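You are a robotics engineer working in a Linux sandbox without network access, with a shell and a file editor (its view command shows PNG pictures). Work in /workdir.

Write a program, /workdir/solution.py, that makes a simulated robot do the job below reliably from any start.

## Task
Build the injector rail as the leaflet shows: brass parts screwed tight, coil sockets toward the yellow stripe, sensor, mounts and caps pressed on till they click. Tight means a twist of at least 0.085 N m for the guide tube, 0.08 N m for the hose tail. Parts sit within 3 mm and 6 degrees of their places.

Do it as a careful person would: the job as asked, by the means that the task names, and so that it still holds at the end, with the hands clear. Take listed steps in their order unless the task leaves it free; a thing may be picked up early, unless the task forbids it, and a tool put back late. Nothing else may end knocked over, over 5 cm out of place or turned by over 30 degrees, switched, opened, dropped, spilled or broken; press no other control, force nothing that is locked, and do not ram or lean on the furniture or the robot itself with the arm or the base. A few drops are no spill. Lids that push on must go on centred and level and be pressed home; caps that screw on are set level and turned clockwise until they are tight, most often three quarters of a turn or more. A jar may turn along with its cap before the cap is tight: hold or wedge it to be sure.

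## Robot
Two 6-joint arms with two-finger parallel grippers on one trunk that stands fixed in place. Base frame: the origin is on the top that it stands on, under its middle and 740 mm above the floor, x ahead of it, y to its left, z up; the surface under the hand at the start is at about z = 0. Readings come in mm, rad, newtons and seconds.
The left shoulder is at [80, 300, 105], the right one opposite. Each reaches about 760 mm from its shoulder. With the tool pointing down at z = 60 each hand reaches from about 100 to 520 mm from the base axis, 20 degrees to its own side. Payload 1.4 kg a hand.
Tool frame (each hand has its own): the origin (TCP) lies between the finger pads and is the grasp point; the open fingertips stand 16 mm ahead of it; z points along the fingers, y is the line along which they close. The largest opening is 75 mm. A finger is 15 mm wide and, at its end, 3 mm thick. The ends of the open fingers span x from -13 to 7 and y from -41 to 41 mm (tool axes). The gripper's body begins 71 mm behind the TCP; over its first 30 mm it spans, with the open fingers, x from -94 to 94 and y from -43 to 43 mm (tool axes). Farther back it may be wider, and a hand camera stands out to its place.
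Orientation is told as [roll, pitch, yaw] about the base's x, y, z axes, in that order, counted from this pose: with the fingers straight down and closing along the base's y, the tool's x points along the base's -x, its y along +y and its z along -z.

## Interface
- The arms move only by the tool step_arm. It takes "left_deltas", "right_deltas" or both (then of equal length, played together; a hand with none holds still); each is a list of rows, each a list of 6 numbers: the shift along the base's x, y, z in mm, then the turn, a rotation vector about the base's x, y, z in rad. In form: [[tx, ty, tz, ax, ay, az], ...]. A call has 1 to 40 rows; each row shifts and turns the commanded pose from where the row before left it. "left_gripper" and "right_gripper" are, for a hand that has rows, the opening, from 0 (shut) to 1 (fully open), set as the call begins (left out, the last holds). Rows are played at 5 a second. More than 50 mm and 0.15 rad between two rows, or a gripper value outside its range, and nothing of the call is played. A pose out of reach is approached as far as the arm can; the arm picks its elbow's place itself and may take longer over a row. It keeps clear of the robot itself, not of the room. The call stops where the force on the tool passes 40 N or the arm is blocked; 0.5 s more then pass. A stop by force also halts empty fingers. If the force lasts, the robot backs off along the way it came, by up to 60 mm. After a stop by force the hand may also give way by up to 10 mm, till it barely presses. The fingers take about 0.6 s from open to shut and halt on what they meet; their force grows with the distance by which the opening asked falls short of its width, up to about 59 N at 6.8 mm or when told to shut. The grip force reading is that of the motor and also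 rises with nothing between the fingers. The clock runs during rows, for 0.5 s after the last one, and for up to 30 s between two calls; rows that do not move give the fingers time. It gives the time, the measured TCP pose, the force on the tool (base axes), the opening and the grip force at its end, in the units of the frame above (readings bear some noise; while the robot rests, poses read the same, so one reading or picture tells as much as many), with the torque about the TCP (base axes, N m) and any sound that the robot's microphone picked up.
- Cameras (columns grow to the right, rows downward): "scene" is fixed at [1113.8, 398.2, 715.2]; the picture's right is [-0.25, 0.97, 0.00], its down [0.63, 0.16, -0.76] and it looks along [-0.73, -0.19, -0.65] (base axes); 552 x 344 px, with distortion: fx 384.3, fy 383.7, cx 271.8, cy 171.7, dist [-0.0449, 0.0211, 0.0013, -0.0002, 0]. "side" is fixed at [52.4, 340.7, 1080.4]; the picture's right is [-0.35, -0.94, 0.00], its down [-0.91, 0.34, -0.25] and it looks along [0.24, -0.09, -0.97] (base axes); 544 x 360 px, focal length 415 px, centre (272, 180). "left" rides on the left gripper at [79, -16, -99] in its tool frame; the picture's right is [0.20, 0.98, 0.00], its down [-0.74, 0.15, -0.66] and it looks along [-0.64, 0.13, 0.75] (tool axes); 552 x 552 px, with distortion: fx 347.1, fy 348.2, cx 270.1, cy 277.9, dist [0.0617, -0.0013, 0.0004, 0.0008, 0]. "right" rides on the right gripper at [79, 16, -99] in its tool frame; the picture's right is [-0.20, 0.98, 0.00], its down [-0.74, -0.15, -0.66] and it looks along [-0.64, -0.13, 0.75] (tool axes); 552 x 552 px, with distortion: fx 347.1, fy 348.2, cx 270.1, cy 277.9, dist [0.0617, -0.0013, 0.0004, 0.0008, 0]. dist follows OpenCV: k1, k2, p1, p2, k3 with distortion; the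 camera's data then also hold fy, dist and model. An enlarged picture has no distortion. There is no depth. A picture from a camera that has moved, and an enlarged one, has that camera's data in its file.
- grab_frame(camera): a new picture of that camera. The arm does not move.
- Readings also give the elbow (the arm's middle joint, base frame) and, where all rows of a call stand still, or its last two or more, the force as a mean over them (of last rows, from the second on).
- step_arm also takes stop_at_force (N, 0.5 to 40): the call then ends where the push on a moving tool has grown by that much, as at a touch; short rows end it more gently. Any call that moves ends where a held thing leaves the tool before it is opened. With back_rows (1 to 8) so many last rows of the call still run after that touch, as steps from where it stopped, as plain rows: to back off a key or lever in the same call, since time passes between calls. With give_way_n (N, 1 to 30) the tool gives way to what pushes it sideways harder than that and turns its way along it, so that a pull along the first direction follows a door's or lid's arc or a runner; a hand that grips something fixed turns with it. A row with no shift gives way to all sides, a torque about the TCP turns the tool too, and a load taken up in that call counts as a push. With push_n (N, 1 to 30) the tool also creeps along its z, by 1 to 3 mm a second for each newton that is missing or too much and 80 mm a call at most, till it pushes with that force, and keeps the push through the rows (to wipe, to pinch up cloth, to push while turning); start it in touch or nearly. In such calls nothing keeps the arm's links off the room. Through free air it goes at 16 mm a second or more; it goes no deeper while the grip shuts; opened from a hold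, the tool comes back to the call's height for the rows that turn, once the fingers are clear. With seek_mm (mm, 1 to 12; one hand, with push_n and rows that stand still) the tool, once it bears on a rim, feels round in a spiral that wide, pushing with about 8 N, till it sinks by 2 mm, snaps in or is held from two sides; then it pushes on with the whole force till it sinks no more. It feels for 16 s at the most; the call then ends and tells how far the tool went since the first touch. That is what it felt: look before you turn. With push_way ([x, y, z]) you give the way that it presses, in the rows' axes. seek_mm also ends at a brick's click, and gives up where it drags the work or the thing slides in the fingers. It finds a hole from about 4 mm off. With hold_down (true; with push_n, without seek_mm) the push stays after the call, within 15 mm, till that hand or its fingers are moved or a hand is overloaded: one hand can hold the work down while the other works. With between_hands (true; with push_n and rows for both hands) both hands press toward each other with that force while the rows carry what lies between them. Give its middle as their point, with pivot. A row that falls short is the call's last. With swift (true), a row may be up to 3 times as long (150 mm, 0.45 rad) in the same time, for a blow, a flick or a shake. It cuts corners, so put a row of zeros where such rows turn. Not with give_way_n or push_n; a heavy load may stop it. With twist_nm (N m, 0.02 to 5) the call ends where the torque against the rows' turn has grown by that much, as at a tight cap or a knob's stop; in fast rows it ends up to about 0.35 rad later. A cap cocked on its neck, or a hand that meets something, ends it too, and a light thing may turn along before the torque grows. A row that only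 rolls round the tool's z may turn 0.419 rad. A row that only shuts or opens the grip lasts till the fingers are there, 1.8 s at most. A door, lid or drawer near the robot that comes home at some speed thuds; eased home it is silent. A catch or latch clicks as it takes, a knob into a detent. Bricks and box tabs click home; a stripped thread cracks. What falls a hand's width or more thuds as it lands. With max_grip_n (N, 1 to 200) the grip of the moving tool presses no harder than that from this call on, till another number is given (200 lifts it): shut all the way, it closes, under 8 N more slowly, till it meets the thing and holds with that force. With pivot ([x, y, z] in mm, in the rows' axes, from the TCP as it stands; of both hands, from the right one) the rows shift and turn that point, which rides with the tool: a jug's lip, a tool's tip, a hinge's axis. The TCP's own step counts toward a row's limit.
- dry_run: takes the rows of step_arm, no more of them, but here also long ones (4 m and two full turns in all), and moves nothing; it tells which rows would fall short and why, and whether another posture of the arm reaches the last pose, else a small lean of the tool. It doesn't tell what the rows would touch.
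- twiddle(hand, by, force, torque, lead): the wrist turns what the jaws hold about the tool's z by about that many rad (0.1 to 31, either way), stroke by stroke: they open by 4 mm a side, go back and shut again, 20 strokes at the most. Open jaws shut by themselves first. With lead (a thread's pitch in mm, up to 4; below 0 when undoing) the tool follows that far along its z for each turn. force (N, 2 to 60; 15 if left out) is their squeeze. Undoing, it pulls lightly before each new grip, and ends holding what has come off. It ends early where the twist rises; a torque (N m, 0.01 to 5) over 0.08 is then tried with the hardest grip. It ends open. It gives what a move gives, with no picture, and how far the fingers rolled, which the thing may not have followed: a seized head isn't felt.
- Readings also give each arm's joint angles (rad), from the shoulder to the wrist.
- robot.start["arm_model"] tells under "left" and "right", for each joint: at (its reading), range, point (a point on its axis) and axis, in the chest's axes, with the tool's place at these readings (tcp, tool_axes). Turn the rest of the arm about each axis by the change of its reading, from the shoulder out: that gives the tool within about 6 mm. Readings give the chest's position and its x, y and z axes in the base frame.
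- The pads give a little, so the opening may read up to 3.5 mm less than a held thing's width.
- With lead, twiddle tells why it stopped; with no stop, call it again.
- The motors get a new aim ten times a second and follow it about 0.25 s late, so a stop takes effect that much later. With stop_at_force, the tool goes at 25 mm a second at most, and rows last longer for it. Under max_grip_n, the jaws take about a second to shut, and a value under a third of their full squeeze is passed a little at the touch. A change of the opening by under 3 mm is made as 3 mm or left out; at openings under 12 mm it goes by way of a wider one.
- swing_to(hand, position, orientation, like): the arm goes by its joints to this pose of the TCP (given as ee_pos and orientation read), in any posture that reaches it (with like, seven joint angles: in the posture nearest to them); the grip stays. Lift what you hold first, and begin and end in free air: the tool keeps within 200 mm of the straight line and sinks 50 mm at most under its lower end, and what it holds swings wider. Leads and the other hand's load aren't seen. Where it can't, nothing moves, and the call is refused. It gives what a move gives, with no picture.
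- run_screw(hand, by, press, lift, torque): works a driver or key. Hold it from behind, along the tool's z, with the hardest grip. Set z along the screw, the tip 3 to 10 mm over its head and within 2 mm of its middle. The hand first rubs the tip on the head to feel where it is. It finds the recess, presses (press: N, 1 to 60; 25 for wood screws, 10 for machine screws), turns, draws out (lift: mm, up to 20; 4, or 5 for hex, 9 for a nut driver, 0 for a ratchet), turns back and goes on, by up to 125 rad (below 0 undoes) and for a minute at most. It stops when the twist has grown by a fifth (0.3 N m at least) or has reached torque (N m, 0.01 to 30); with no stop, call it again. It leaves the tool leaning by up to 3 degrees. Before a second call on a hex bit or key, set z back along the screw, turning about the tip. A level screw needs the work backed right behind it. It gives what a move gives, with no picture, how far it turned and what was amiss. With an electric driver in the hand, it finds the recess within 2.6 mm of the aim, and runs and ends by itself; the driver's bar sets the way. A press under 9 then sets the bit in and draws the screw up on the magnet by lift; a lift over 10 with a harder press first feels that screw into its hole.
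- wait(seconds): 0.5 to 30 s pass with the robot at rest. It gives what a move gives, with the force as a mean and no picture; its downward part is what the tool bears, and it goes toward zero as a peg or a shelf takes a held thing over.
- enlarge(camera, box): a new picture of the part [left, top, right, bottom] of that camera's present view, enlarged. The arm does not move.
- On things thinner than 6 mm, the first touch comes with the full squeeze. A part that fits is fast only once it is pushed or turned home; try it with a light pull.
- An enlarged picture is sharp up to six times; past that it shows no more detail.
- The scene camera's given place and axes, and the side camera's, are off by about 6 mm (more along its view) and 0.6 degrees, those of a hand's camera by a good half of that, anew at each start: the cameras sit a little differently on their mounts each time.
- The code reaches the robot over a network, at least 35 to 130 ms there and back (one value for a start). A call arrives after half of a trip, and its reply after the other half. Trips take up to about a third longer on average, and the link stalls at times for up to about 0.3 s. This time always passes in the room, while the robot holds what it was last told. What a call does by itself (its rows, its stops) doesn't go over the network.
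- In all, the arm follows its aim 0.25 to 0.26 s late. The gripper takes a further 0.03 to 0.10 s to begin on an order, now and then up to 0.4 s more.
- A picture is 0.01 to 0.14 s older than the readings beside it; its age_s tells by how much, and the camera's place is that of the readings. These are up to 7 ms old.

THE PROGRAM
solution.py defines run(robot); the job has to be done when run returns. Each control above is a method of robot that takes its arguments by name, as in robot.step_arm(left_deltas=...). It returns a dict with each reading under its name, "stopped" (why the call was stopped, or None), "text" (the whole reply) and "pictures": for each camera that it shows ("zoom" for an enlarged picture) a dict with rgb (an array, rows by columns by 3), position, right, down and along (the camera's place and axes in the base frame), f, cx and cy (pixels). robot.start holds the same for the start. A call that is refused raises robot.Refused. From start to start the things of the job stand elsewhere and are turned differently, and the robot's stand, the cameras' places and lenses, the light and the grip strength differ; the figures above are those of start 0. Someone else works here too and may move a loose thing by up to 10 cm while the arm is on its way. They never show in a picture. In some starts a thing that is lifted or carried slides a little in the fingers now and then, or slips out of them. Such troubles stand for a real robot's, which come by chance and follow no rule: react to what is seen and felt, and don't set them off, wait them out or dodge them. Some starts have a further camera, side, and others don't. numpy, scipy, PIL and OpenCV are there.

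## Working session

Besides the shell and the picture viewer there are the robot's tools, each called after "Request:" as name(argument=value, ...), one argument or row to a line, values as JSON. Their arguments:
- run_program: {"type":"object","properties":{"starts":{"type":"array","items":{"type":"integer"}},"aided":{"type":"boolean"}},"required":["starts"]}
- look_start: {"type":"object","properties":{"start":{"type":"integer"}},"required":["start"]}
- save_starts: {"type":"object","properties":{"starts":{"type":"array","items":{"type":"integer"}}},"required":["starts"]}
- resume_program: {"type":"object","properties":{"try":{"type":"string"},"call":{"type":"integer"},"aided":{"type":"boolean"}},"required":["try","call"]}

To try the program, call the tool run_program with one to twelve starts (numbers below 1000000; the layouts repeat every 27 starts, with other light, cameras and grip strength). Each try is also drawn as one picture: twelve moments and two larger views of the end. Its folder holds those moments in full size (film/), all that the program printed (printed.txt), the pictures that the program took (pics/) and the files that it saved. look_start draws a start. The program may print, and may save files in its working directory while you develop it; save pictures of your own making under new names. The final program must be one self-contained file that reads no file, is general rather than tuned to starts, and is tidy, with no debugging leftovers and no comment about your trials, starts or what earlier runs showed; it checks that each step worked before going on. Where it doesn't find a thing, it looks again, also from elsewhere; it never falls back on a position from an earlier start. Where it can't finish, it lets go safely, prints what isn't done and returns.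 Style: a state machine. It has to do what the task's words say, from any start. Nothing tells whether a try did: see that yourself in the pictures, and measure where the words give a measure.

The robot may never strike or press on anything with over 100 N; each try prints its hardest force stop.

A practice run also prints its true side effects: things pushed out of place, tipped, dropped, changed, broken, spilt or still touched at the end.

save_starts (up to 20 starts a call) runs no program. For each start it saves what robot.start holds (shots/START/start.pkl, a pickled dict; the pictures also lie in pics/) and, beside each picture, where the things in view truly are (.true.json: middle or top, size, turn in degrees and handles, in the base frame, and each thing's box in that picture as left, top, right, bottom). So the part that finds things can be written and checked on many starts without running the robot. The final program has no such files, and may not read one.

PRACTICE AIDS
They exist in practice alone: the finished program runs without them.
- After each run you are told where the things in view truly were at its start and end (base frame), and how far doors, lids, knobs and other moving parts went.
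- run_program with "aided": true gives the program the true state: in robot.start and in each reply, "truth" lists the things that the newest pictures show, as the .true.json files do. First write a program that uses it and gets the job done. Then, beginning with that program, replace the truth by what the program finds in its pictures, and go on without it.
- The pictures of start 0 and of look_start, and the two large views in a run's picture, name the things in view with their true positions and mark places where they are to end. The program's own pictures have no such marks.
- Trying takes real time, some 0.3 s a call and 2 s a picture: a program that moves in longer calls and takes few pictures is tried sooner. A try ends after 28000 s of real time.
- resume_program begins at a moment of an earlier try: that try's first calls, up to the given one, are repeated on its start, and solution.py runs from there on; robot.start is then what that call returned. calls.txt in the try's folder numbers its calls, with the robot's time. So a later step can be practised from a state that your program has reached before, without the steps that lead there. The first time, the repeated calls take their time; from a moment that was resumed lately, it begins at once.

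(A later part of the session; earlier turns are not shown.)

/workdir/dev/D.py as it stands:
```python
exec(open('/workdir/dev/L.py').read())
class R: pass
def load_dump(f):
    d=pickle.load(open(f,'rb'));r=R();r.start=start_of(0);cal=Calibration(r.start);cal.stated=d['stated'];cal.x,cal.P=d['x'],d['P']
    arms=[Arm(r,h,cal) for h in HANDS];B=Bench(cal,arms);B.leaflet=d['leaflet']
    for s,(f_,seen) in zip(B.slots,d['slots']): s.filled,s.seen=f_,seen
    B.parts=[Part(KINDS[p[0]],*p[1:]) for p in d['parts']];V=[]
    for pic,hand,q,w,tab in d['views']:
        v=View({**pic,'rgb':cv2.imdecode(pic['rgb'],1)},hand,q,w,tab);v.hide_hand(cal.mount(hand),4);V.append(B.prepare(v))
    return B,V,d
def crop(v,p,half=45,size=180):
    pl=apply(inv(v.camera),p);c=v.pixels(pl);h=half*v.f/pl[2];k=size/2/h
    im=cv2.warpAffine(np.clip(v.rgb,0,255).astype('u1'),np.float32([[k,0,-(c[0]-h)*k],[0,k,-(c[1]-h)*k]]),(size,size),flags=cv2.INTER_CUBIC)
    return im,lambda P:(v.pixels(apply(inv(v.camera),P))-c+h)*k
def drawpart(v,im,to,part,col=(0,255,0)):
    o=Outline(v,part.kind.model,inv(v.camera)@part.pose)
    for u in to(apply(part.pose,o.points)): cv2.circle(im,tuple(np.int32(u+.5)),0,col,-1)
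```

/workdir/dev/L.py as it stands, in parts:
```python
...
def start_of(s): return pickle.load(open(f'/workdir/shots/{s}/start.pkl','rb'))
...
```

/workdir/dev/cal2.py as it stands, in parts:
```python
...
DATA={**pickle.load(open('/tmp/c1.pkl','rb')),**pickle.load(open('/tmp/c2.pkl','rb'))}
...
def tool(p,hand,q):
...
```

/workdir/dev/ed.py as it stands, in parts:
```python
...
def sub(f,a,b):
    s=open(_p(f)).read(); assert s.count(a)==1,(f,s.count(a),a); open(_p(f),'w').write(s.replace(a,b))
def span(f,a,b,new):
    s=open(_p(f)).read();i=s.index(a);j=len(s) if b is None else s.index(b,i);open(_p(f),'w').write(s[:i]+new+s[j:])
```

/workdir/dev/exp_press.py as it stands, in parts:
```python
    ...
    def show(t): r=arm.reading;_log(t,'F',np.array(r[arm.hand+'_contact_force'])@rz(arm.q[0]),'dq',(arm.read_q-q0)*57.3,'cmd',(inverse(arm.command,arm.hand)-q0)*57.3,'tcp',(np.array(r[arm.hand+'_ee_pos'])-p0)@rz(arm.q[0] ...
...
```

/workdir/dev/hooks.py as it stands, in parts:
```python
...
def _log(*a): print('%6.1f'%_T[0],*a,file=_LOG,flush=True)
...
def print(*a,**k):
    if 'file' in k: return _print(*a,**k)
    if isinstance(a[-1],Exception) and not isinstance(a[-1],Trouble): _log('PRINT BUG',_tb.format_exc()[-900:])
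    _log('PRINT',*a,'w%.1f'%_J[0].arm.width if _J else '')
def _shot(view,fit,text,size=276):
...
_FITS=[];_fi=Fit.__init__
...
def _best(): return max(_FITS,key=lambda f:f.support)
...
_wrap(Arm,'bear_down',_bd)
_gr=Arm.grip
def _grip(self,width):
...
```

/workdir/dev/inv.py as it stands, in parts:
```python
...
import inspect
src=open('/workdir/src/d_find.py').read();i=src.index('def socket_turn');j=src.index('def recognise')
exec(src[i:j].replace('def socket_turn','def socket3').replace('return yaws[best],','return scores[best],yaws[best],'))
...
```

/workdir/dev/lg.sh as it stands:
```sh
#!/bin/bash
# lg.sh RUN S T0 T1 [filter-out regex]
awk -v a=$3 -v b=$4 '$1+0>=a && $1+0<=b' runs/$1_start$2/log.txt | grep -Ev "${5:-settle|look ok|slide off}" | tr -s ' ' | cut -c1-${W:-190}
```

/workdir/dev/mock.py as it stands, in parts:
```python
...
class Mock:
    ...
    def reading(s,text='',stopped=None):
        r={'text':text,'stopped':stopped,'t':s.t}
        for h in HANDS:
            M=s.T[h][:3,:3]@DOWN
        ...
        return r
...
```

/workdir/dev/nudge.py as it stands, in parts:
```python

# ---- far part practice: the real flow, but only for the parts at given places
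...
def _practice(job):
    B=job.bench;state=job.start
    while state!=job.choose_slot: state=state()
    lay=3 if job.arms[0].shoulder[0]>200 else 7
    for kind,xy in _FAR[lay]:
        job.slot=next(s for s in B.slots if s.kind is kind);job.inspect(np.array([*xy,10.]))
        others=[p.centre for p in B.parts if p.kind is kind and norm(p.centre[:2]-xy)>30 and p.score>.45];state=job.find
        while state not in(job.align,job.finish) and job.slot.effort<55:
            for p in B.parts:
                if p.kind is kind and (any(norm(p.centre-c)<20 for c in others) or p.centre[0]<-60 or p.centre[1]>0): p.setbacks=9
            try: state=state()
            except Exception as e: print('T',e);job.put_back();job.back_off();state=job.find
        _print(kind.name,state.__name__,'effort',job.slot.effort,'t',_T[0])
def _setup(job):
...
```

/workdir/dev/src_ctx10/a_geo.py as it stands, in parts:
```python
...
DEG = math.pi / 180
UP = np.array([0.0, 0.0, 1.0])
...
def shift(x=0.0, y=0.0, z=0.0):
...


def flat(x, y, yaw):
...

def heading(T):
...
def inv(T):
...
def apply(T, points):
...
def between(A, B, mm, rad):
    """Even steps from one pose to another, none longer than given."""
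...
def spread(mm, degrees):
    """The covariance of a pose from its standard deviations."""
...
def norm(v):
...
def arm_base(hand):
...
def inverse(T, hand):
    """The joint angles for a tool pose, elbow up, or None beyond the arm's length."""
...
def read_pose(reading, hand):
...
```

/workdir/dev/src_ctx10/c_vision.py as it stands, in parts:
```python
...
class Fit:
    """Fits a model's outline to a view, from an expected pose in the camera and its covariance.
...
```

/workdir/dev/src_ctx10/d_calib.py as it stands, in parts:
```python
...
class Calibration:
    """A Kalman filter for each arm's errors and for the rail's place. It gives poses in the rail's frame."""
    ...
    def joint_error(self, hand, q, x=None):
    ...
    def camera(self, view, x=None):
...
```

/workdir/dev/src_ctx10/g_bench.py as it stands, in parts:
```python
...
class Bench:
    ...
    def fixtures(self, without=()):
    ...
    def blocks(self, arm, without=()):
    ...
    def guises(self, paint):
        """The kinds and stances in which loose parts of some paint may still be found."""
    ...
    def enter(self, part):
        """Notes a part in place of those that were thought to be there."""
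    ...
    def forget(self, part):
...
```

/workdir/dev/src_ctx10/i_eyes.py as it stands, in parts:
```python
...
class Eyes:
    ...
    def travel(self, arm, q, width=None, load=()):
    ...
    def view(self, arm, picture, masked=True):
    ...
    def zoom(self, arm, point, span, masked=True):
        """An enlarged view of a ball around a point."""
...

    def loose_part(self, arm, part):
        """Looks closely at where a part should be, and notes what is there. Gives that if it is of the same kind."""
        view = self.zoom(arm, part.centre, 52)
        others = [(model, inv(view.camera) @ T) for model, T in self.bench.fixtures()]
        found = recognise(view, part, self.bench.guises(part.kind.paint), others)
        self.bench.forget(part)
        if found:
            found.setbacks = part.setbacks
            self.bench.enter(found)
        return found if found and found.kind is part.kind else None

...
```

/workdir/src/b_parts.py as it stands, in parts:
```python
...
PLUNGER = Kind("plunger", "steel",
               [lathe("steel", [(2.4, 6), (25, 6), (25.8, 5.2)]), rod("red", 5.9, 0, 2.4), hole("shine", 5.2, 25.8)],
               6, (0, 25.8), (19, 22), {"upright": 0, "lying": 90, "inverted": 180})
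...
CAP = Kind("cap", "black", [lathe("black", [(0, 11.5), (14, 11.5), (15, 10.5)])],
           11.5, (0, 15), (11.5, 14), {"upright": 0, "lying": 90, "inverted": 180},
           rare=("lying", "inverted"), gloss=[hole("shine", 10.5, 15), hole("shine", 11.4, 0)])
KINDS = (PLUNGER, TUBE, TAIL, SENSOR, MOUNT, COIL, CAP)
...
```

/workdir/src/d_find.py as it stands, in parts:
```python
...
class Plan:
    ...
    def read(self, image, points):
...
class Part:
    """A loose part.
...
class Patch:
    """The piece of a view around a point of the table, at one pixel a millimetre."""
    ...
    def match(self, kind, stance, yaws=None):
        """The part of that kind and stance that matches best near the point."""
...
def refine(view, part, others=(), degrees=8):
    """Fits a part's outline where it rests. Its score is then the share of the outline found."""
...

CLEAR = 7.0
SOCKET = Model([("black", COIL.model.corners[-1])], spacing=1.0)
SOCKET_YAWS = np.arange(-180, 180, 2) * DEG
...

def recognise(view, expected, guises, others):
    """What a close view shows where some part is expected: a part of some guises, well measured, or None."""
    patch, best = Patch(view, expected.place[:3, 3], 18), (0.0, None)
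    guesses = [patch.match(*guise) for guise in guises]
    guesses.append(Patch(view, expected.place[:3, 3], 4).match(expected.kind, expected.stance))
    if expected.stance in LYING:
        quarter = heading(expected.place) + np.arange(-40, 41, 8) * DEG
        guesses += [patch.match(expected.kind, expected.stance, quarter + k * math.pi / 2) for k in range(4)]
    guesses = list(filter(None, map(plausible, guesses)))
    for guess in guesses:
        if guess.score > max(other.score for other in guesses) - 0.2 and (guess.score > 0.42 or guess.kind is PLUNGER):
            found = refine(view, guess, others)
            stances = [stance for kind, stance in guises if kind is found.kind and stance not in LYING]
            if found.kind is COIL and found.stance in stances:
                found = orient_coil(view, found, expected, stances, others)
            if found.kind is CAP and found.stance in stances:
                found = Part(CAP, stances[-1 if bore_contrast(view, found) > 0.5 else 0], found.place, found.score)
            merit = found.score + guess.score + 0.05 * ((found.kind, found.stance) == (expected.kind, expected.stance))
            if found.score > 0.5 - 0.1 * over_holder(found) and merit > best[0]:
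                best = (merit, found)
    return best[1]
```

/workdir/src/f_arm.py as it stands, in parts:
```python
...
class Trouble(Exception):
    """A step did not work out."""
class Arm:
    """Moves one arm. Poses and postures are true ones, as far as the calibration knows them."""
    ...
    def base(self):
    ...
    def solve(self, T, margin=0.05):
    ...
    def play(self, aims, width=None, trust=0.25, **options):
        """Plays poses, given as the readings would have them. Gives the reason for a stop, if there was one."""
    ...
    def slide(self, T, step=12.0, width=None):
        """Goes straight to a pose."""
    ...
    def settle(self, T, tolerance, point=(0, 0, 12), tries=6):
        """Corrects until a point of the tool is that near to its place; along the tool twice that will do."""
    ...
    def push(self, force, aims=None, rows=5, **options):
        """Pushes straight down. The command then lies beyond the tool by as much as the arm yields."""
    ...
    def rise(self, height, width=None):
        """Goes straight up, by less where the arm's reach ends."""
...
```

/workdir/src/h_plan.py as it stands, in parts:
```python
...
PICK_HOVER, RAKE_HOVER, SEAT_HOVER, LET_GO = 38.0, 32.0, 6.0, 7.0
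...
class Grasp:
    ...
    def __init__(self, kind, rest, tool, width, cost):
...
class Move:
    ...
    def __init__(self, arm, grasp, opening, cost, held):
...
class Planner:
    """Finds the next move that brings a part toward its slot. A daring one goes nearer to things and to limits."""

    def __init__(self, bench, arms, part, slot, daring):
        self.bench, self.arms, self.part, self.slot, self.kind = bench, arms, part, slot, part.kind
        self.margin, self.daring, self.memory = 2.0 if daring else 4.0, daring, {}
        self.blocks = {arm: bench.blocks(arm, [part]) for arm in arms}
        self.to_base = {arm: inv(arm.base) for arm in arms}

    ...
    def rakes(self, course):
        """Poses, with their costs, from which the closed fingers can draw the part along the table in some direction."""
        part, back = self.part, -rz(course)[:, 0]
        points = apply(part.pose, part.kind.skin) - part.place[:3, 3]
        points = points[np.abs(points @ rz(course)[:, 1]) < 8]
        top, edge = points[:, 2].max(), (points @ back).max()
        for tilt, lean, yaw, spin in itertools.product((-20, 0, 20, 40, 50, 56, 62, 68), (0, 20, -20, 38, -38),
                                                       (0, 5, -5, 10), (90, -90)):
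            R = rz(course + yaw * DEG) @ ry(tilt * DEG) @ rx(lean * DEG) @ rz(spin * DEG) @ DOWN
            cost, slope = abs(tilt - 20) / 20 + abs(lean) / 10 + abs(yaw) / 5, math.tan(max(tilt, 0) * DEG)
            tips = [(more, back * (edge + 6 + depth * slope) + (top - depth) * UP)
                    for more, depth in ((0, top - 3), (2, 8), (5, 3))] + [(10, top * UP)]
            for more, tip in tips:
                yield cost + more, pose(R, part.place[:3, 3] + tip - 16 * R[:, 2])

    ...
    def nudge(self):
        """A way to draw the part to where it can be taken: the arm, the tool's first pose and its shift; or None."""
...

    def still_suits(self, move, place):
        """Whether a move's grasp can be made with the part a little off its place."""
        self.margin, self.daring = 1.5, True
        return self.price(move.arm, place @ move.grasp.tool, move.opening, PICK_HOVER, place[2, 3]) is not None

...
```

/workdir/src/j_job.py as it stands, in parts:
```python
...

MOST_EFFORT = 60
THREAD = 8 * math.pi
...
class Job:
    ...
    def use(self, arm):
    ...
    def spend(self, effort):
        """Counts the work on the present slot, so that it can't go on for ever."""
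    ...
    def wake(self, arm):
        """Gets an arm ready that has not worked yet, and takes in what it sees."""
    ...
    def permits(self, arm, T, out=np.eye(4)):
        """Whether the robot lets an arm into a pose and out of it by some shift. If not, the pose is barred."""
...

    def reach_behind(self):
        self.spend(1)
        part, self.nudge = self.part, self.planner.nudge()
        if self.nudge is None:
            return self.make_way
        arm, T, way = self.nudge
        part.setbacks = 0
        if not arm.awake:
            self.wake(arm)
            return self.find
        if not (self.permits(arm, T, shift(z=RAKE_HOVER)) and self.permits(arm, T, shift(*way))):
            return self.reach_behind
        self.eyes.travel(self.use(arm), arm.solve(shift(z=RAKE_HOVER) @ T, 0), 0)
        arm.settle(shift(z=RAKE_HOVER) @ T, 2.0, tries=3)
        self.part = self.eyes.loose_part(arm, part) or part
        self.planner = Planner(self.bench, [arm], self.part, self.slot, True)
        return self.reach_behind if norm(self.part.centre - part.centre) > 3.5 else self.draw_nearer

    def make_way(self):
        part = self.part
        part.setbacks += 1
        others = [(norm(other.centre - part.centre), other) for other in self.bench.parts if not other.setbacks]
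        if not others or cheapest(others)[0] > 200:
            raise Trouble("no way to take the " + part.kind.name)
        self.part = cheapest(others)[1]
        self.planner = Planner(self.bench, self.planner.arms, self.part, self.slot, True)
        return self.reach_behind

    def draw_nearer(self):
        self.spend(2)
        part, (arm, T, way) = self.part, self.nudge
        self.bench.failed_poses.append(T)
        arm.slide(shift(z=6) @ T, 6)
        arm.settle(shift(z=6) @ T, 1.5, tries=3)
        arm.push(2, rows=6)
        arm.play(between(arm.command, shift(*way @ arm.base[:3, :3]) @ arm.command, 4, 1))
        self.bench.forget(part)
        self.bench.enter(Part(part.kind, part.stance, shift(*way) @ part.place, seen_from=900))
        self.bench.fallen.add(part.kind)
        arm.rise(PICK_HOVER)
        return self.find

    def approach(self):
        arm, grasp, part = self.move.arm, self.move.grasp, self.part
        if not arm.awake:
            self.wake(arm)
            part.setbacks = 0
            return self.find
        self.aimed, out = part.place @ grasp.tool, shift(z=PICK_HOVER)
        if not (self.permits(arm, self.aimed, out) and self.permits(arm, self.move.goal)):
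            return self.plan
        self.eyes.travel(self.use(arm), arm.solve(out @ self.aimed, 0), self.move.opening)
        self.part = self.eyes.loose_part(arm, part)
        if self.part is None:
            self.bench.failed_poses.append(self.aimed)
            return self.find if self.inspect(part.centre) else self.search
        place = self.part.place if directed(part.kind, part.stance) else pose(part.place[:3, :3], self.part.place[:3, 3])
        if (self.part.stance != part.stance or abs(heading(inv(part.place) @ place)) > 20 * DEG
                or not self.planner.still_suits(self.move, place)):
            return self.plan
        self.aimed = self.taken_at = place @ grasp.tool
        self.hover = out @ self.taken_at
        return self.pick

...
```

```bash
cd /workdir && cat runs/035_start84/log.txt | tr -s ' ' | cut -c1-230 | head -30; cat > dev/cal4.py <<'E'
__name__='x';exec(open('/workdir/dev/cal2.py').read())
TRUE={'029_start84':(425.29,-30.62,82.93),'029_start81':(314.26,141.39,-4.16),'029_start82':(373.11,347.01,-6.2),'029_start83':(304.37,370.52,5.49),'029_start85':(314.23,419.41,.02),'029_start86':(314.16,430.86,3.47),'029_start87':(363.88,226.49,-1.71),'029_start88':(339.07,158.54,-4.32),'029_start89':(323.13,207.38,.96)}
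for r,t in TRUE.items():
    st=start_of(int(r[-2:])%27);cal=Calibration(st);cal.x=DATA[r]['x'];S=flat(t[0],t[1],t[2]*DEG)
    for h in sorted({x[0] for x in DATA[r]['rows']}):
        q=inverse(read_pose(st,h),h);T=S@cal.tool(h,q)
        print(r,h,'base shift',apply(S@cal.base(h),arm_base(h))-arm_base(h),'tcp error at start',(T-read_pose(st,h))[:3,3],'offs',cal.joint_error(h,q)/DEG)
E
python dev/cal4.py
```

```text
 456.0 CHECK #0 sensor -104
 456.0 look ok sup 0.79 len 235 sur 1.0
 456.0 seated sensor p[-0.2 0. -0.2] ax[-0.5 -0.9 57.3] yaw -1.6 sup 0.82 len 44
 456.0 PRESS #1 
 456.0 right [ 1.7 -0.4 0.1 -3.8 0.1 2.1 -1.6 4.1 -2.2 0.2 0. 0.1 0.1 -0.1 0.2 -0. -1.8 0.1 1.2 -0.6 -0.3]
 461.7 [35.8 35.1 64.1 66.7 0.6 -1.4] [35.8 35.2 0. 64.1 66.6 89.5 1.5] [0.1, 0.1, 105.0] [1.0, 0.0, 0.0] sup 0.62 [ 0.7 -0.2 1.2] [0.1 0.6 0. ]
 464.0 [36.1 41.7 49.2 74.8 0.5 -1.6] [36.1 41.6 0. 49.3 74.7 89.5 1.6] [0.1, 0.1, 105.0] [1.0, 0.0, 0.0] sup 0.69 [-0.1 -0.5 1. ] [ 0.2 0.1 -0. ]
 466.1 [36.4 46.6 39.8 78.9 0.2 -1.7] [36.4 46.6 0. 39.7 78.9 89.7 1.7] [0.1, 0.1, 105.0] [1.0, 0.0, 0.0] sup 0.67 [ 1.9 -2.3 -1.1] [ 0.1 0.5 -0.2]
 468.2 [36.4 51.3 30.7 83.3 -0. -2. ] [36.4 51.1 0. 30.9 83.1 90. 1.9] [0.1, 0.1, 105.0] [1.0, 0.0, 0.0] sup 0.62 [ 5.7 -4.8 -1.9] [ 0.2 0.5 -0.2]
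 470.3 [36.5 55.5 21.2 88.3 -0.2 -2. ] [36.5 55.7 0. 20.8 88.5 90.2 2. ] [0.1, 0.1, 105.0] [1.0, 0.0, 0.0] sup 0.61 [ 9.9 -11. -4.1] [ 0.4 0.9 -0.6]
 472.3 [35.9 46.9 40.1 78.8 0.3 -1.4] [36. 46.8 0. 40.2 78.8 89.8 1.4] [0.1, 0.1, 105.0] [1.0, 0.0, 0.0] sup 0.65 [ 1.3 -2. 0.3] [ 0.1 0.4 -0.1]
 474.7 [36. 35.7 64.2 66.4 0.3 -1.4] [36. 35.6 0. 64.4 66.3 89.7 1.5] [0.1, 0.1, 105.0] [1.0, 0.0, 0.0] sup 0.53 [ 0.2 -0.2 0.9] [0.2 0.3 0.1]
 477.3 [36.5 44.5 30.4 87.4 -0.2 -2.3] [36.5 44.3 0. 30.8 87.1 90.2 2.3] [0.1, 0.1, 105.0] [1.0, 0.0, 0.0] sup 0.67 [ 5.4 -3.3 -2. ] [ 0. 0.5 -0.2]
 479.9 [36.4 58.9 30.9 75.4 -0.2 -2.1] [36.4 59.1 0. 30.7 75.5 90.2 2.2] [0.1, 0.1, 105.0] [1.0, 0.0, 0.0] sup 0.50 [ 5.7 -6.4 -2.5] [ 0.3 0.6 -0.4]
 485.3 left [ 0.9 -0.3 0.1 0.9 1.9 -0.9 -2.3 -0.4 -2.4 0.1 -0.3 -0. 0.1 0. 0.5 -0.1 1.8 -0.6 -1.3 0.1 -0.7]
 489.5 [-30.8 34.7 64.4 61.1 -2. 1.3] [30.8 34.6 0. 64.6 61. 88. 1.4] [0.1, 0.1, 105.0] [1.0, 0.0, 0.0] sup 0.59 [-0. -0.8 -0.7] [ 0.4 -0.3 0.4]
 491.6 [-30.8 41.1 51. 68.1 -2. 1.4] [30.8 41.2 0. 50.8 68.2 88. 1.4] [0.1, 0.1, 105.0] [1.0, 0.0, 0.0] sup 0.64 [-0. -0.5 -0.3] [ 0.2 -0.1 0.2]
 493.8 [-30.9 47. 39.6 73.9 -2. 1.2] [30.9 46.9 0. 39.7 73.8 88. 1.2] [0.1, 0.1, 105.0] [1.0, 0.0, 0.0] sup 0.64 [-0.1 0.2 -1. ] [ 0.1 -0. 0.2]
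 496.0 [-30.8 53. 27.4 80.2 -2. 1.2] [30.8 52.8 0. 27.8 79.9 88. 1.2] [0.1, 0.1, 105.0] [1.0, 0.0, 0.0] sup 0.65 [-0.3 0.2 -1.4] [-0. -0.1 0.1]
 498.1 [-30.8 56.3 19.7 84.6 -2. 1.1] [30.8 56.3 0. 19.5 84.6 88. 1.1] [0.1, 0.1, 105.0] [1.0, 0.0, 0.0] sup 0.67 [-1.8 0.1 -2.4] [-0. -0. 0.1]
 500.2 [-30.9 47.8 38.4 75. -2. 1.1] [30.9 47.7 0. 38.6 74.8 88. 1.1] [0.1, 0.1, 105.0] [1.0, 0.0, 0.0] sup 0.64 [-0.5 0.1 -1.5] [0.2 0. 0.2]
 502.3 [-30.9 35.3 64.5 61.5 -1.7 0.9] [30.9 35.3 0. 64.6 61.3 88.3 0.9] [0.1, 0.1, 105.0] [1.0, 0.0, 0.0] sup 0.59 [ 0.1 -1. -1.1] [ 0.3 -0.2 0.3]
 504.9 [-30.9 44.4 30.4 84.4 -1.8 0.7] [30.9 44.5 0. 30.4 84.4 88.2 0.8] [0.1, 0.1, 105.0] [1.0, 0.0, 0.0] sup 0.67 [-0.2 0.6 -1.8] [-0. -0.1 0.2]
 507.6 [-30.9 58.7 31.2 70.4 -1.7 0.8] [31. 58.6 0. 31.3 70.4 88.3 0.8] [0.1, 0.1, 105.0] [1.0, 0.0, 0.0] sup 0.59 [-0.5 -0.5 -0.4] [ 0.3 -0.2 0.2]
029_start84 left base shift [ 4.82 -1.43 -3.14] tcp error at start [-0.19  2.27 -0.18] offs [ 1.12  0.33  0.35  0.93  1.57 -1.17]
029_start84 right base shift [-17.26   2.26   2.25] tcp error at start [-1.17 -0.32  0.39] offs [ 1.4   0.03  0.18 -4.01  0.06  2.21]
029_start81 left base shift [15.81  5.58 -2.25] tcp error at start [ 1.57  1.43 -0.29] offs [ 1.8   0.56  0.13  3.31 -1.05  1.3 ]
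029_start81 right base shift [-12.93   7.92   1.34] tcp error at start [-3.1   0.2  -1.03] offs [ 2.31 -0.39  0.32 -2.62 -2.72  3.74]
029_start82 left base shift [-6.26  2.63 -2.91] tcp error at start [-0.34 -1.31 -1.16] offs [ 0.23  0.48 -0.42 -1.01 -2.21  0.82]
029_start83 left base shift [10.05  0.87 -2.15] tcp error at start [ 5.01 -8.78 -3.21] offs [0.27 0.36 0.23 2.05 0.99 2.37]
029_start83 right base shift [-0.3   5.17 -0.59] tcp error at start [-3.5  -1.95  2.78] offs [ 0.51  0.47  0.29  0.5  -0.9   5.23]
029_start85 left base shift [-9.46 -0.2   0.14] tcp error at start [-6.68  6.69 -1.46] offs [-1.46  0.01  0.03 -2.13  2.32  2.89]
029_start86 left base shift [-0.69  0.44 -1.91] tcp error at start [-1.15 -0.31 -0.01] offs [-0.08  0.2  -0.2   0.31 -1.82 -1.06]
029_start87 left base shift [ 4.85 -2.07 -1.94] tcp error at start [-3.05  0.78 -0.2 ] offs [ 0.79  0.57  0.23  1.67  0.34 -1.46]
029_start87 right base shift [-8.64  1.13  1.71] tcp error at start [-0.92 -0.65 -0.3 ] offs [ 1.24  0.24  0.53 -2.34 -1.13  2.66]
029_start88 left base shift [10.57 -1.05 -4.94] tcp error at start [-3.55  2.51 -0.01] offs [1.41 0.08 0.04 3.37 1.67 0.57]
029_start88 right base shift [-16.23   0.75   1.22] tcp error at start [ 0.26  0.55 -1.55] offs [ 2.43 -0.08  0.28 -4.17 -1.26  2.62]
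029_start89 left base shift [-5.62  0.23 -2.36] tcp error at start [-0.72  1.3  -1.33] offs [-0.42  0.21 -0.02 -1.15  0.31  0.5 ]
```

```bash
cd /workdir && cp -r src dev/src_ctx11 && python - <<'E'
exec(open('dev/ed.py').read())
sub('d_find.py','def recognise(view, expected, guises, others):','def recognise(view, expected, guises, others, reach):')
sub('d_find.py','Patch(view, expected.place[:3, 3], 18), (0.0, None)','Patch(view, expected.place[:3, 3], reach), (0.0, None)')
sub('i_eyes.py','def loose_part(self, arm, part):','def loose_part(self, arm, part, reach=18):')
sub('i_eyes.py','self.zoom(arm, part.centre, 52)','self.zoom(arm, part.centre, reach + 34)')
sub('i_eyes.py','self.bench.guises(part.kind.paint), others)','self.bench.guises(part.kind.paint), others, reach)')
sub('h_plan.py','def __init__(self, bench, arms, part, slot, daring):','def __init__(self, bench, arms, part, slot, daring, ignored=()):')
sub('h_plan.py','bench.blocks(arm, [part]) for','bench.blocks(arm, [part, *ignored]) for')
sub('h_plan.py','''        top, edge = points[:, 2].max(), (points @ back).max()
        for tilt, lean, yaw, spin in itertools.product((-20, 0, 20, 40, 50, 56, 62, 68), (0, 20, -20, 38, -38),
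''','''        top, edge, front = points[:, 2].max(), (points @ back).max(), (points @ back).min()
        for tilt, lean, yaw, spin in itertools.product((-20, 0, 20, 40, 50, 56, 60, 63, 68), (0, 20, -20, 38, -38),
''')
sub('h_plan.py','''(2, 8), (5, 3))] + [(10, top * UP)]
            for more, tip in tips:''','''(2, 8), (5, 3))]
            for more, tip in tips + [(10, top * UP), (13, back * (front + 5) + top * UP)]:''')
sub('h_plan.py','''    def still_suits(''','''    def hindrance(self):
        """The loose part that has to go before the part can be drawn nearer; or None."""
        others = sorted((other for other in self.bench.parts if other is not self.part),
                        key=lambda other: norm(other.centre - self.part.centre))
        for count, other in enumerate(others[:3], 1):
            if Planner(self.bench, self.arms, self.part, self.slot, True, others[:count]).nudge():
                return other
        return None

    def still_suits(''')
sub('j_job.py','MOST_EFFORT = 60','MOST_EFFORT = 80')
span('j_job.py','    def reach_behind(self):','    def approach(self):','''    def reach_behind(self):
        self.spend(0.5)
        self.nudge = self.planner.nudge()
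        if self.nudge is None:
            return self.make_way
        arm, T, way = self.nudge
        self.part.setbacks = 0
        if not arm.awake:
            self.wake(arm)
            return self.find
        if not (self.permits(arm, T, shift(z=RAKE_HOVER)) and self.permits(arm, T, shift(*way))):
            return self.reach_behind
        self.eyes.travel(self.use(arm), arm.solve(shift(z=RAKE_HOVER) @ T, 0), 0)
        return self.draw_nearer

    def make_way(self):
        other = self.planner.hindrance()
        if other is None:
            raise Trouble("no way to take the " + self.part.kind.name)
        self.part, self.planner = other, Planner(self.bench, self.planner.arms, other, self.slot, True)
        return self.reach_behind

    def draw_nearer(self):
        self.spend(1)
        part, seen, (arm, T, way) = self.part, self.part, self.nudge
        self.bench.failed_poses.append(T)
        correction = np.zeros(2)
        for _ in range(4):
            arm.settle(shift(*correction, RAKE_HOVER) @ T, 2.0, tries=3)
            seen = self.eyes.loose_part(arm, seen, 32) or seen
            miss = (seen.centre - part.centre)[:2] - correction
            if norm(miss) < 2 or arm.solve(shift(*correction + 0.6 * miss, RAKE_HOVER) @ T, 0) is None:
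                break
            correction += 0.6 * miss
        arm.slide(shift(*correction, 7) @ T, 6)
        arm.settle(shift(*correction, 7) @ T, 1.5, tries=3)
        arm.push(2, rows=6)
        arm.play(between(arm.command, shift(*way @ arm.base[:3, :3]) @ arm.command, 4, 1))
        self.bench.forget(seen)
        self.bench.enter(Part(part.kind, part.stance, shift(*way) @ part.place, 0.45, 900))
        self.bench.fallen.add(part.kind)
        self.mishaps.append(part.centre + way / 2)
        arm.rise(PICK_HOVER)
        return self.find

''')
sub('dev/hooks.py','_gr=Arm.grip','''def _ri(self,*a,**k):
    if _J and _J[0].nudge and _J[0].held is None and self.width<2: _log('  before rise tip',apply(self.pose,(0,0,16)),'F',np.array(self.reading[self.hand+'_contact_force']),'tcp',np.array(self.reading[self.hand+'_ee_pos']))
    _rs(self,*a,**k)
_rs=Arm.rise;Arm.rise=_ri
_gr=Arm.grip''')
sub('dev/nudge.py','effort<55','effort<75')
E
sed -n 130,196p src/d_find.py
cat > dev/far6.py <<'E'
exec(open('/workdir/dev/D.py').read())
for f in ('036_start3/d_0226_loose','036_start3/d_0272_loose','036_start30/d_0226_loose','036_start30/d_0262_loose','036_start30/d_0295_loose'):
    B,V,d=load_dump(f'runs/{f}.pkl');v=V[0];v.open=v.inside;k,st,place=d['extra'];p=Part(KINDS[k],st,place)
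    r=recognise(v,p,B.guises('steel'),[(m,inv(v.camera)@T) for m,T in B.fixtures()],32);print(f,r and (r.stance,r.centre-p.centre,r.score))
B,V,d=load_dump('runs/036_start3/d_0153_update1.pkl');arms=B.arms
for a in arms: a.awake=a.calibrated=True
B.parts=[p for p in B.parts if not(p.kind is PLUNGER and p.centre[1]<-300)];cap=next(p for p in B.parts if p.kind is CAP and p.centre[1]<-260)
for st,xy,yaw,c in (('upright',(31,-346),0,1),('upright',(31,-346),0,0),('lying',(31,-323),100,0),('lying',(38,-328),80,0),('lying',(28,-326),60,0),('lying',(40,-290),90,0)):
    if not c: B.forget(cap)
    p=Part(PLUNGER,st,flat(*xy,yaw*DEG));B.parts.append(p);t0=time.time();P=Planner(B,arms,p,B.slots[0],True);n=P.nudge();h=None if n else P.hindrance();B.forget(p)
    print(st,xy,'%.0fs'%(time.time()-t0),n and (n[0].hand,apply(n[1],(0,0,16))-p.place[:3,3],n[1][:3,2],n[2]),h and (h.kind.name,h.centre))
E
python dev/far6.py
```

```text
    return [c * np.minimum(np.sqrt(size) / 0.07, 1) / size for c in (a, b)]


class Patch:
    """The piece of a view around a point of the table, at one pixel a millimetre."""

    HALF = 36

    def __init__(self, view, point, reach):
        self.view, self.point, self.reach = view, np.array(point, float), round(reach)
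        self.to_camera = inv(view.camera)
        place = apply(self.to_camera, self.point + 10 * UP)
        self.uv, self.scale = view.pixels(place), view.f / max(place[2], 20)
        steps = np.arange(-self.HALF - self.reach, self.HALF + self.reach + 1) * self.scale
        uv = self.uv + np.stack(np.meshgrid(steps, steps), -1)
        shown = np.float32(view.sees(uv, view.open))
        logs = sample(cv2.blur(view.logs, (round(self.scale) | 1,) * 2), uv)
        if shown.any():
            logs -= np.median(logs.mean(2)[shown > 0])
        self.shades = {paint: shade * shown for paint, shade in shades(logs).items()}
        self.edges = [e * shown for e in edge_field(logs)]

    def spots(self, T, points):
        return (self.view.pixels(apply(T, points)) - self.uv) / self.scale + self.HALF

    def colour_score(self, model, T):
        labels = np.full((2 * self.HALF + 1,) * 2, 255, np.uint8)
        for k in np.argsort(-np.linalg.norm(apply(T, model.centres), axis=1)):
            cv2.fillConvexPoly(labels, cv2.convexHull(np.int32(self.spots(T, model.corners[k]) * 8)), int(k), shift=3)
        around = cv2.dilate(np.uint8(labels < 255), np.ones((9, 9))) * (labels == 255)
        score, area = 0.0, 0.0
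        for paint in self.shades.keys() & set(model.paints):
            own = np.float32(np.isin(labels, np.flatnonzero(model.paints == paint)))
            pattern = own - around * min(1.0, 2 * own.sum() / (around.sum() + 1))
            score = score + cv2.matchTemplate(self.shades[paint], np.float32(pattern), cv2.TM_CCORR)
            area += own.sum()
        return score / (area + 1) if "red" in model.paints else score / max(area, 200)

    def edge_score(self, model, T):
        outline = Outline(self.view, model, T)
        u, v = np.clip(np.rint(self.spots(T, outline.points)), 0, 2 * self.HALF).astype(int).T
        x, y = outline.normals.T
        score = 0.0
        for field, part in zip(self.edges, (x * x - y * y, 2 * x * y)):
            pattern = np.zeros((2 * self.HALF + 1,) * 2, np.float32)
            np.add.at(pattern, (v, u), part * outline.weight)
            score = score + cv2.matchTemplate(field, pattern, cv2.TM_CCORR)
        return score / (outline.weight.sum() + 3)

    def match(self, kind, stance, yaws=None):
        """The part of that kind and stance that matches best near the point."""
        if yaws is None:
            yaws = np.arange(0, 360 if directed(kind, stance) else 60 if kind.paint == "brass" else 1, 15) * DEG
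        options = [(yaw, model, self.to_camera @ pose(rz(yaw), self.point) @ kind.stances[stance])
                   for yaw in yaws for model in kind.looks]
        colours = [self.colour_score(model, T) for _, model, T in options]
        top = max(colour.max() for colour in colours)
        weights, best = (0.25, 0.85) if kind is PLUNGER else (0.6, 0.45), (-1.0, pose(p=self.point))
        for (yaw, model, T), colour in zip(options, colours):
            if kind is PLUNGER or colour.max() > max(0.1, top - 0.15):
                _, score, _, at = cv2.minMaxLoc(weights[0] * colour + weights[1] * self.edge_score(model, T))
                if score > best[0]:
                    ray = self.view.rays(self.uv + (np.array(at) - self.reach) * self.scale)
                    best = (score, pose(rz(yaw), to_level(self.view.camera, ray, self.point[2] + 10) - 10 * UP))
        return Part(kind, stance, best[1], best[0], norm(self.point - self.view.camera[:3, 3]))


036_start3/d_0226_loose None
036_start3/d_0272_loose None
036_start30/d_0226_loose None
036_start30/d_0262_loose None
036_start30/d_0295_loose None
upright (31, -346) 2s ('right', array([ 0.  ,  0.  , 25.85]), array([ 0.56, -0.75, -0.35]), array([-6.95, 39.39,  0.  ])) None
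upright (31, -346) 2s ('right', array([ 0.  ,  0.  , 25.85]), array([ 0.56, -0.75, -0.35]), array([-6.95, 39.39,  0.  ])) None
lying (31, -323) 3s ('right', array([ 0.,  0., 12.]), array([ 0.48, -0.74, -0.47]), array([-6.95, 39.39,  0.  ])) None
lying (38, -328) 3s ('right', array([ 0.,  0., 12.]), array([ 0.48, -0.77, -0.43]), array([-6.95, 39.39,  0.  ])) None
lying (28, -326) 3s ('right', array([ 0.,  0., 12.]), array([ 0.48, -0.74, -0.47]), array([-6.95, 39.39,  0.  ])) None
lying (40, -290) 6s ('right', array([ -4.2 , -23.82,   9.  ]), array([ 0.49, -0.75, -0.44]), array([10.42, 59.09,  0.  ])) None
```

```bash
cd /workdir && python - <<'E'
exec(open('/workdir/dev/D.py').read())
for f in ('036_start3/d_0226_loose','036_start3/d_0272_loose','036_start30/d_0226_loose','036_start30/d_0262_loose','036_start30/d_0295_loose'):
    B,V,d=load_dump(f'runs/{f}.pkl');v=V[0];v.open=v.inside;k,st,place=d['extra'];p=Part(KINDS[k],st,place);oth=[(m,inv(v.camera)@T) for m,T in B.fixtures()]
    print(f,v.q/DEG,'cam',v.camera[:3,3]-p.centre)
    g=Patch(v,place[:3,3],32).match(p.kind,st);print('  first',g.centre-p.centre,g.score)
    g=Patch(v,g.place[:3,3],12).match(p.kind,st);print('  second',g.centre-p.centre,g.score,refine(v,g,oth).score)
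    for dx in (-24,0,24):
      for dy in (-24,0,24):
        r=recognise(v,Part(p.kind,st,shift(dx,dy)@place),[(p.kind,st)],oth,14)
        if r: print('   ',dx,dy,r.centre-p.centre,r.score)
E
```

```text
036_start3/d_0226_loose [20.58 78.91 26.05  9.19  8.09 82.76] cam [-127.96   48.71   60.69]
  first [52.17  6.88  0.  ] 0.6214105017514098
  second [42.29  8.79  0.  ] 0.5269103175032132 0.35757540082352446
036_start3/d_0272_loose [21.2  78.37 29.55  2.82  6.46 75.27] cam [-125.15   56.71   44.4 ]
  first [45.04  1.63  0.  ] 0.7656043726928885
  second [33.13  5.27  0.  ] 0.4785473042339793 0.2641564648457469
036_start30/d_0226_loose [22.62 77.56 28.54  9.36  0.3  87.03] cam [-123.04   55.75   73.59]
  first [35.37  3.84  0.  ] 0.5404595041263063
  second [30.58  5.28  0.  ] 0.703635719842375 0.29968052970692266
036_start30/d_0262_loose [19.73 81.11 20.57 13.03 13.8  84.65] cam [-131.35   34.48   64.06]
  first [32.89 11.89  0.  ] 0.623483086598316
  second [27.49 12.68  0.  ] 0.6484678229179868 0.22001325602790942
036_start30/d_0295_loose [ -22.91   75.2    28.99   14.17  -22.12 -100.79] cam [127.88  33.73  79.02]
  first [-11.98  -2.53  -0.  ] 0.6174300364884971
  second [-12.68  -4.09  -0.  ] 0.7567247328409809 0.47755361359804177
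    -24 -24 [-18.34  -5.68  -2.67] 0.5890407600035844
    -24 0 [-18.28  -5.67  -2.64] 0.5884370190555348
```

```bash
cd /workdir && cp dev/src_ctx11/d_find.py dev/src_ctx11/i_eyes.py src/ && python - <<'E'
exec(open('dev/ed.py').read())
sub('d_find.py','''CLEAR = 7.0
''','''def displacement(view, part):
    """How far from its noted place a part shows in a close view, in height too; None if it doesn't show."""
    eye, distance = view.camera[:3, 3], norm(part.centre - view.camera[:3, 3])
    ray = Patch(view, part.place[:3, 3], 26).match(part.kind, part.stance, [heading(part.place)]).centre - eye
    guess = inv(view.camera) @ shift(*eye + ray / norm(ray) * distance - part.centre) @ part.pose
    fits = [Fit(view, model, guess, spread(7, 4), 3 * view.f / distance) for model in part.kind.looks]
    fit = max(fits, key=lambda fit: fit.support)
    return apply(view.camera @ fit.pose @ inv(part.pose), part.centre) - part.centre if fit.support > 0.45 else None


CLEAR = 7.0
''')
span('j_job.py','    def draw_nearer(self):','        arm.push(2, rows=6)','''    def draw_nearer(self):
        self.spend(1)
        part, (arm, T, way), correction = self.part, self.nudge, np.zeros(3)
        self.bench.failed_poses.append(T)
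        for _ in range(4):
            arm.settle(shift(*correction + RAKE_HOVER * UP) @ T, 2.0, tries=3)
            seen = displacement(self.eyes.zoom(arm, part.centre, 60), part)
            better = correction if seen is None else 0.35 * correction + 0.65 * seen
            if norm(better - correction) < 1.2 or arm.solve(shift(*better + RAKE_HOVER * UP) @ T, -0.05) is None:
                break
            correction = better
        arm.slide(shift(*correction + 6 * UP) @ T, 6)
        arm.settle(shift(*correction + 6 * UP) @ T, 1.5, tries=3)
''')
sub('j_job.py','self.bench.forget(seen)','self.bench.forget(part)')
sub('dev/hooks.py','_gr=Arm.grip','''_dp=displacement
def displacement(view,part):
    _FITS.clear();r=_dp(view,part);_shot(view,_best(),'loose %.2f'%_best().support);_log('  displacement',r,'%.2f'%_best().support,view.q/DEG);return r
_gr=Arm.grip''')
E
python - <<'E'
exec(open('/workdir/dev/D.py').read())
for f in ('036_start3/d_0226_loose','036_start3/d_0272_loose','036_start30/d_0226_loose','036_start30/d_0262_loose','036_start30/d_0295_loose','036_start3/d_0180_loose','036_start3/d_0193_loose','036_start3/d_0307_loose','036_start3/d_0383_loose'):
    B,V,d=load_dump(f'runs/{f}.pkl');v=V[0];v.open=v.inside;k,st,place=d['extra'];p=Part(KINDS[k],st,place);print(f,v.hand,p.centre,displacement(v,p))
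E
grep -n "open" src/c_vision.py
```

```text
036_start3/d_0226_loose right [  31.67 -346.57   11.43] [12.17 15.64 13.34]
036_start3/d_0272_loose right [  35.52 -347.46   12.21] [ 5.5  14.55 10.7 ]
036_start30/d_0226_loose right [  29.94 -342.5    11.95] [13.29 11.12 10.6 ]
036_start30/d_0262_loose right [  36.48 -345.89   12.51] [ 3.43 16.09 11.8 ]
036_start30/d_0295_loose left [  45.31 -321.26    6.93] [-18.88  -5.83  -2.96]
036_start3/d_0180_loose left [  41.03 -339.26   12.58] [-8.37 -8.94 -0.27]
036_start3/d_0193_loose left [  23.19 -290.94    6.31] [ 1.03 -2.1   0.98]
036_start3/d_0307_loose right [  58.09 -271.73    7.5 ] [-0.92  6.84  8.47]
036_start3/d_0383_loose right [  11.33 -224.93    7.5 ] [-0.82  3.71  4.17]
65:        self.valid = self.open = self.inside
```

```bash
cd /workdir && cat src/*.py dev/hooks.py dev/nudge.py > solution.py && python -c "import solution"
```

```text
(no output)
```

Request:
run_program(
  starts=[3,30],
  aided=true,
)

```text
start 3: the program ran to its end; ended at 602 s after 311 calls; force stops 1, the hardest at 40 N; side effects: none; picture: runs/037_start3/film.png
truly, at the start (base frame, mm): plunger middle [557.0, -221.0, 13.0], turned -95.0 degrees; injector coil middle [174.0, 228.0, 14.0], turned 94.0 degrees; plunger middle [304.0, -142.0, 13.0], turned 97.0 degrees; injector coil middle [420.0, 165.0, 14.0], turned 163.0 degrees; plunger middle [490.0, -128.0, 13.0], turned 68.0 degrees; injector coil middle [230.0, 99.0, 14.0], turned 178.0 degrees; plunger middle [769.0, -39.0, 13.0], turned -108.0 degrees; injector coil middle [191.0, 16.0, 14.0], turned 142.0 degrees; guide tube middle [427.0, 95.0, 10.0], turned -14.0 degrees; coil cap middle [301.0, 75.0, 8.0], turned -39.0 degrees; guide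 tube middle [257.0, 185.0, 10.0], turned 58.0 degrees; coil cap middle [714.0, -43.0, 8.0], turned 1.0 degrees; guide tube middle [323.0, -93.0, 10.0], turned -32.0 degrees; coil cap middle [396.0, -129.0, 8.0], turned -171.0 degrees; guide tube middle [169.0, -67.0, 10.0], turned 81.0 degrees; coil cap middle [687.0, 147.0, 8.0], turned 66.0 degrees
truly, at the end (base frame, mm): plunger middle [557.0, -221.0, 13.0], turned -95.0 degrees; injector coil middle [174.0, 228.0, 14.0], turned 94.0 degrees; plunger middle [304.0, -142.0, 13.0], turned 97.0 degrees; injector coil middle [420.0, 165.0, 14.0], turned 163.0 degrees; plunger middle [490.0, -128.0, 13.0], turned 68.0 degrees; injector coil middle [230.0, 99.0, 14.0], turned 178.0 degrees; plunger middle [753.0, -33.0, 6.0], turned -118.0 degrees; injector coil middle [191.0, 16.0, 14.0], turned 142.0 degrees; guide tube middle [427.0, 95.0, 10.0], turned -14.0 degrees; coil cap middle [301.0, 75.0, 8.0], turned -39.0 degrees; guide tube middle [257.0, 185.0, 10.0], turned 58.0 degrees; coil cap middle [694.0, -43.0, 8.0], turned 3.0 degrees; guide tube middle [323.0, -93.0, 10.0], turned -32.0 degrees; coil cap middle [396.0, -129.0, 8.0], turned -171.0 degrees; guide tube middle [169.0, -67.0, 10.0], turned 81.0 degrees; coil cap middle [687.0, 147.0, 8.0], turned 66.0 degrees
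plunger g effort 78.99999999999999 t 602.1
t 602 .................... effort 78 cpu 129

start 30: the program ran to its end; ended at 611 s after 306 calls; force stops 0; side effects: none; picture: runs/037_start30/film.png
truly, at the start (base frame, mm): plunger middle [557.0, -221.0, 13.0], turned -95.0 degrees; injector coil middle [174.0, 228.0, 14.0], turned 94.0 degrees; plunger middle [304.0, -142.0, 13.0], turned 97.0 degrees; injector coil middle [420.0, 165.0, 14.0], turned 163.0 degrees; plunger middle [490.0, -128.0, 13.0], turned 68.0 degrees; injector coil middle [230.0, 99.0, 14.0], turned 178.0 degrees; plunger middle [769.0, -39.0, 13.0], turned -108.0 degrees; injector coil middle [191.0, 16.0, 14.0], turned 142.0 degrees; guide tube middle [427.0, 95.0, 10.0], turned -14.0 degrees; coil cap middle [301.0, 75.0, 8.0], turned -39.0 degrees; guide tube middle [257.0, 185.0, 10.0], turned 58.0 degrees; coil cap middle [714.0, -43.0, 8.0], turned 1.0 degrees; guide tube middle [323.0, -93.0, 10.0], turned -32.0 degrees; coil cap middle [396.0, -129.0, 8.0], turned -171.0 degrees; guide tube middle [169.0, -67.0, 10.0], turned 81.0 degrees; coil cap middle [687.0, 147.0, 8.0], turned 66.0 degrees
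truly, at the end (base frame, mm): plunger middle [557.0, -221.0, 13.0], turned -95.0 degrees; injector coil middle [174.0, 228.0, 14.0], turned 94.0 degrees; plunger middle [304.0, -142.0, 13.0], turned 97.0 degrees; injector coil middle [420.0, 165.0, 14.0], turned 163.0 degrees; plunger middle [490.0, -128.0, 13.0], turned 68.0 degrees; injector coil middle [230.0, 99.0, 14.0], turned 178.0 degrees; plunger middle [757.0, -32.0, 6.0], turned -97.0 degrees; injector coil middle [191.0, 16.0, 14.0], turned 142.0 degrees; guide tube middle [427.0, 95.0, 10.0], turned -14.0 degrees; coil cap middle [301.0, 75.0, 8.0], turned -39.0 degrees; guide tube middle [257.0, 185.0, 10.0], turned 58.0 degrees; coil cap middle [710.0, -44.0, 8.0], turned -1.0 degrees; guide tube middle [323.0, -93.0, 10.0], turned -32.0 degrees; coil cap middle [396.0, -129.0, 8.0], turned -171.0 degrees; guide tube middle [169.0, -67.0, 10.0], turned 81.0 degrees; coil cap middle [687.0, 147.0, 8.0], turned 66.0 degrees
plunger g effort 75.19999999999999 t 609.5
t 609 .................... effort 75 cpu 119
```

```bash
cd /workdir; W=170 dev/lg.sh 037 3 150 480 'settle|look |slide off|PLAN|REACH|FIND|plan plu|parts|PUT_BACK|BACK_OFF' | head -100
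```

```text
 161.8 DRAW_NEARER #79 
 163.0 displacement [ -9.3 -10. 0.1] 0.83 [-22.9 78.9 27.3 -0.3 4.3 79.1]
 167.4 #84 step_arm {'push_n': 2} F [1. 0.4 1.6] M [ 0. 4. -1.] w 0.0 tcp [751.2 -24.5 33.4] | 
 174.2 before rise tip [ 128.6 -259.5 17.4] F [ 2.9 -1. -0.9] tcp [683.1 70.6 28. ]
 183.5 loose plunger upright [ 35.2 -344.3 12.9] sup 0.80 upright d[-3.9 -1.1 -1.2] z-1.2 dyaw -8
 183.5 nudge right tip[-0. 0. 25.9] ax[ 1.4 -9.3 -3.5] way[-20. 34.6 0. ]
 196.3 DRAW_NEARER #94 
 198.8 displacement None 0.42 [ 20.4 78.8 26.1 10.3 -17.7 -91.4]
 203.2 #101 step_arm {'push_n': 2} F [-2.6 -0.9 0.8] M [-4. 3. 6.] w 0.0 tcp [772.9 -44.8 18.3] | 
 206.0 before rise tip [ 8.7 -318.2 14.7] F [ 1. 0.9 -1.4] tcp [738.7 -63.9 3.7]
 207.6 #103 step_arm {} F [-1.4 -1.5 0.7] M [-3. 1. 1.] w 9.9 tcp [741.8 -63.2 10.1] | stops so far: 1, the hardest at 40 N stopped in row 4 (right hand): the force on th
 207.6 PRINT T the arm was stopped: stopped in row 4 (right hand): the force on the tool passed its limit at 40 N (the readings are from after the stop); the commanded po
 221.4 loose plunger upright [ 49.5 -335.1 12.9] sup 0.81 upright d[-11.1 -7.6 0.2] z0.2 dyaw -1
 221.4 nudge right tip[ 0. 0. 25.9] ax[ 6.2 -7. -3.5] way[-6.9 39.4 0. ]
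 225.9 #111 step_arm {} F [-1.7 -1.3 -0.3] M [ 6. -5. -3.] w 0.0 tcp [499.4 -77.8 259.6] | right hand out of reach, approached as far as the arm can: row 1 (row 1: joint 
 225.9 DRAW_NEARER #111 
 239.5 displacement [ 1.9 10.4 10.3] 0.75 [20.1 77.5 28.4 8.8 13.4 84.9]
 241.7 displacement [5.1 9.5 9.6] 0.79 [20.2 74.4 33.7 6.7 13.4 84.8]
 242.6 displacement [ 4.6 9.4 10. ] 0.80 [20.9 74.2 33.5 7.1 12.3 84.8]
 242.6 displacement [4.9 9.3 9.8] 0.84 [20.9 74.2 33.5 7.1 12.3 84.8]
 249.2 #126 step_arm {'push_n': 2} F [-2.7 -1.6 1.3] M [1. 8. 1.] w 0.0 tcp [761.6 -40.1 23.1] | stops so far: 1, the hardest at 40 N
 251.8 before rise tip [ 33.3 -293.9 17.1] F [ 5.5 2.6 -1. ] tcp [718.7 -45.2 4.1]
 264.8 loose plunger upright [ 29.7 -342.2 12.9] sup 0.83 upright d[ 1. -1.8 -0.5] z-0.5 dyaw 6
 264.8 nudge right tip[ 0. 0. 25.9] ax[ 5.6 -7.5 -3.5] way[-6.9 39.4 0. ]
 273.2 DRAW_NEARER #135 
 274.8 displacement [13.2 12.2 10.1] 0.82 [20.8 76.5 30.4 7.8 7.9 82.9]
 278.5 displacement [12.7 10.6 10.5] 0.83 [22. 74.5 34. 6.3 7. 82.4]
 279.4 displacement [12.9 10.9 10.4] 0.89 [22.1 74.6 32.6 7.2 6.9 82.5]
 280.5 displacement [12.6 11.2 8.6] 0.88 [22.2 74.7 32.4 7.5 6.7 82.4]
 285.0 #149 step_arm {'push_n': 2} F [9.3 3. 0.2] M [-3. 13. 4.] w 0.0 tcp [762.2 -37.9 24.5] | stops so far: 1, the hardest at 40 N
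 287.8 before rise tip [ 36. -295.5 17. ] F [ 6.4 2.7 -1.1] tcp [720. -41.7 4.2]
 301.2 loose plunger upright [ 23.8 -304.6 12.5] sup 0.17 None
 301.2 SEARCH #157 
 316.3 SEARCH #169 
 316.3 COMB #169 
 340.4 SEARCH #176 
 362.7 SEARCH #192 
 362.7 COMB #192 
 388.3 SEARCH #199 
 409.0 SEARCH #215 
 409.0 COMB #215 
 438.0 loose plunger lying [198.8 -7.8 6. ] sup 0.18 None
 438.0 SEARCH #223 
 459.5 SEARCH #239 
 459.5 COMB #239 
```

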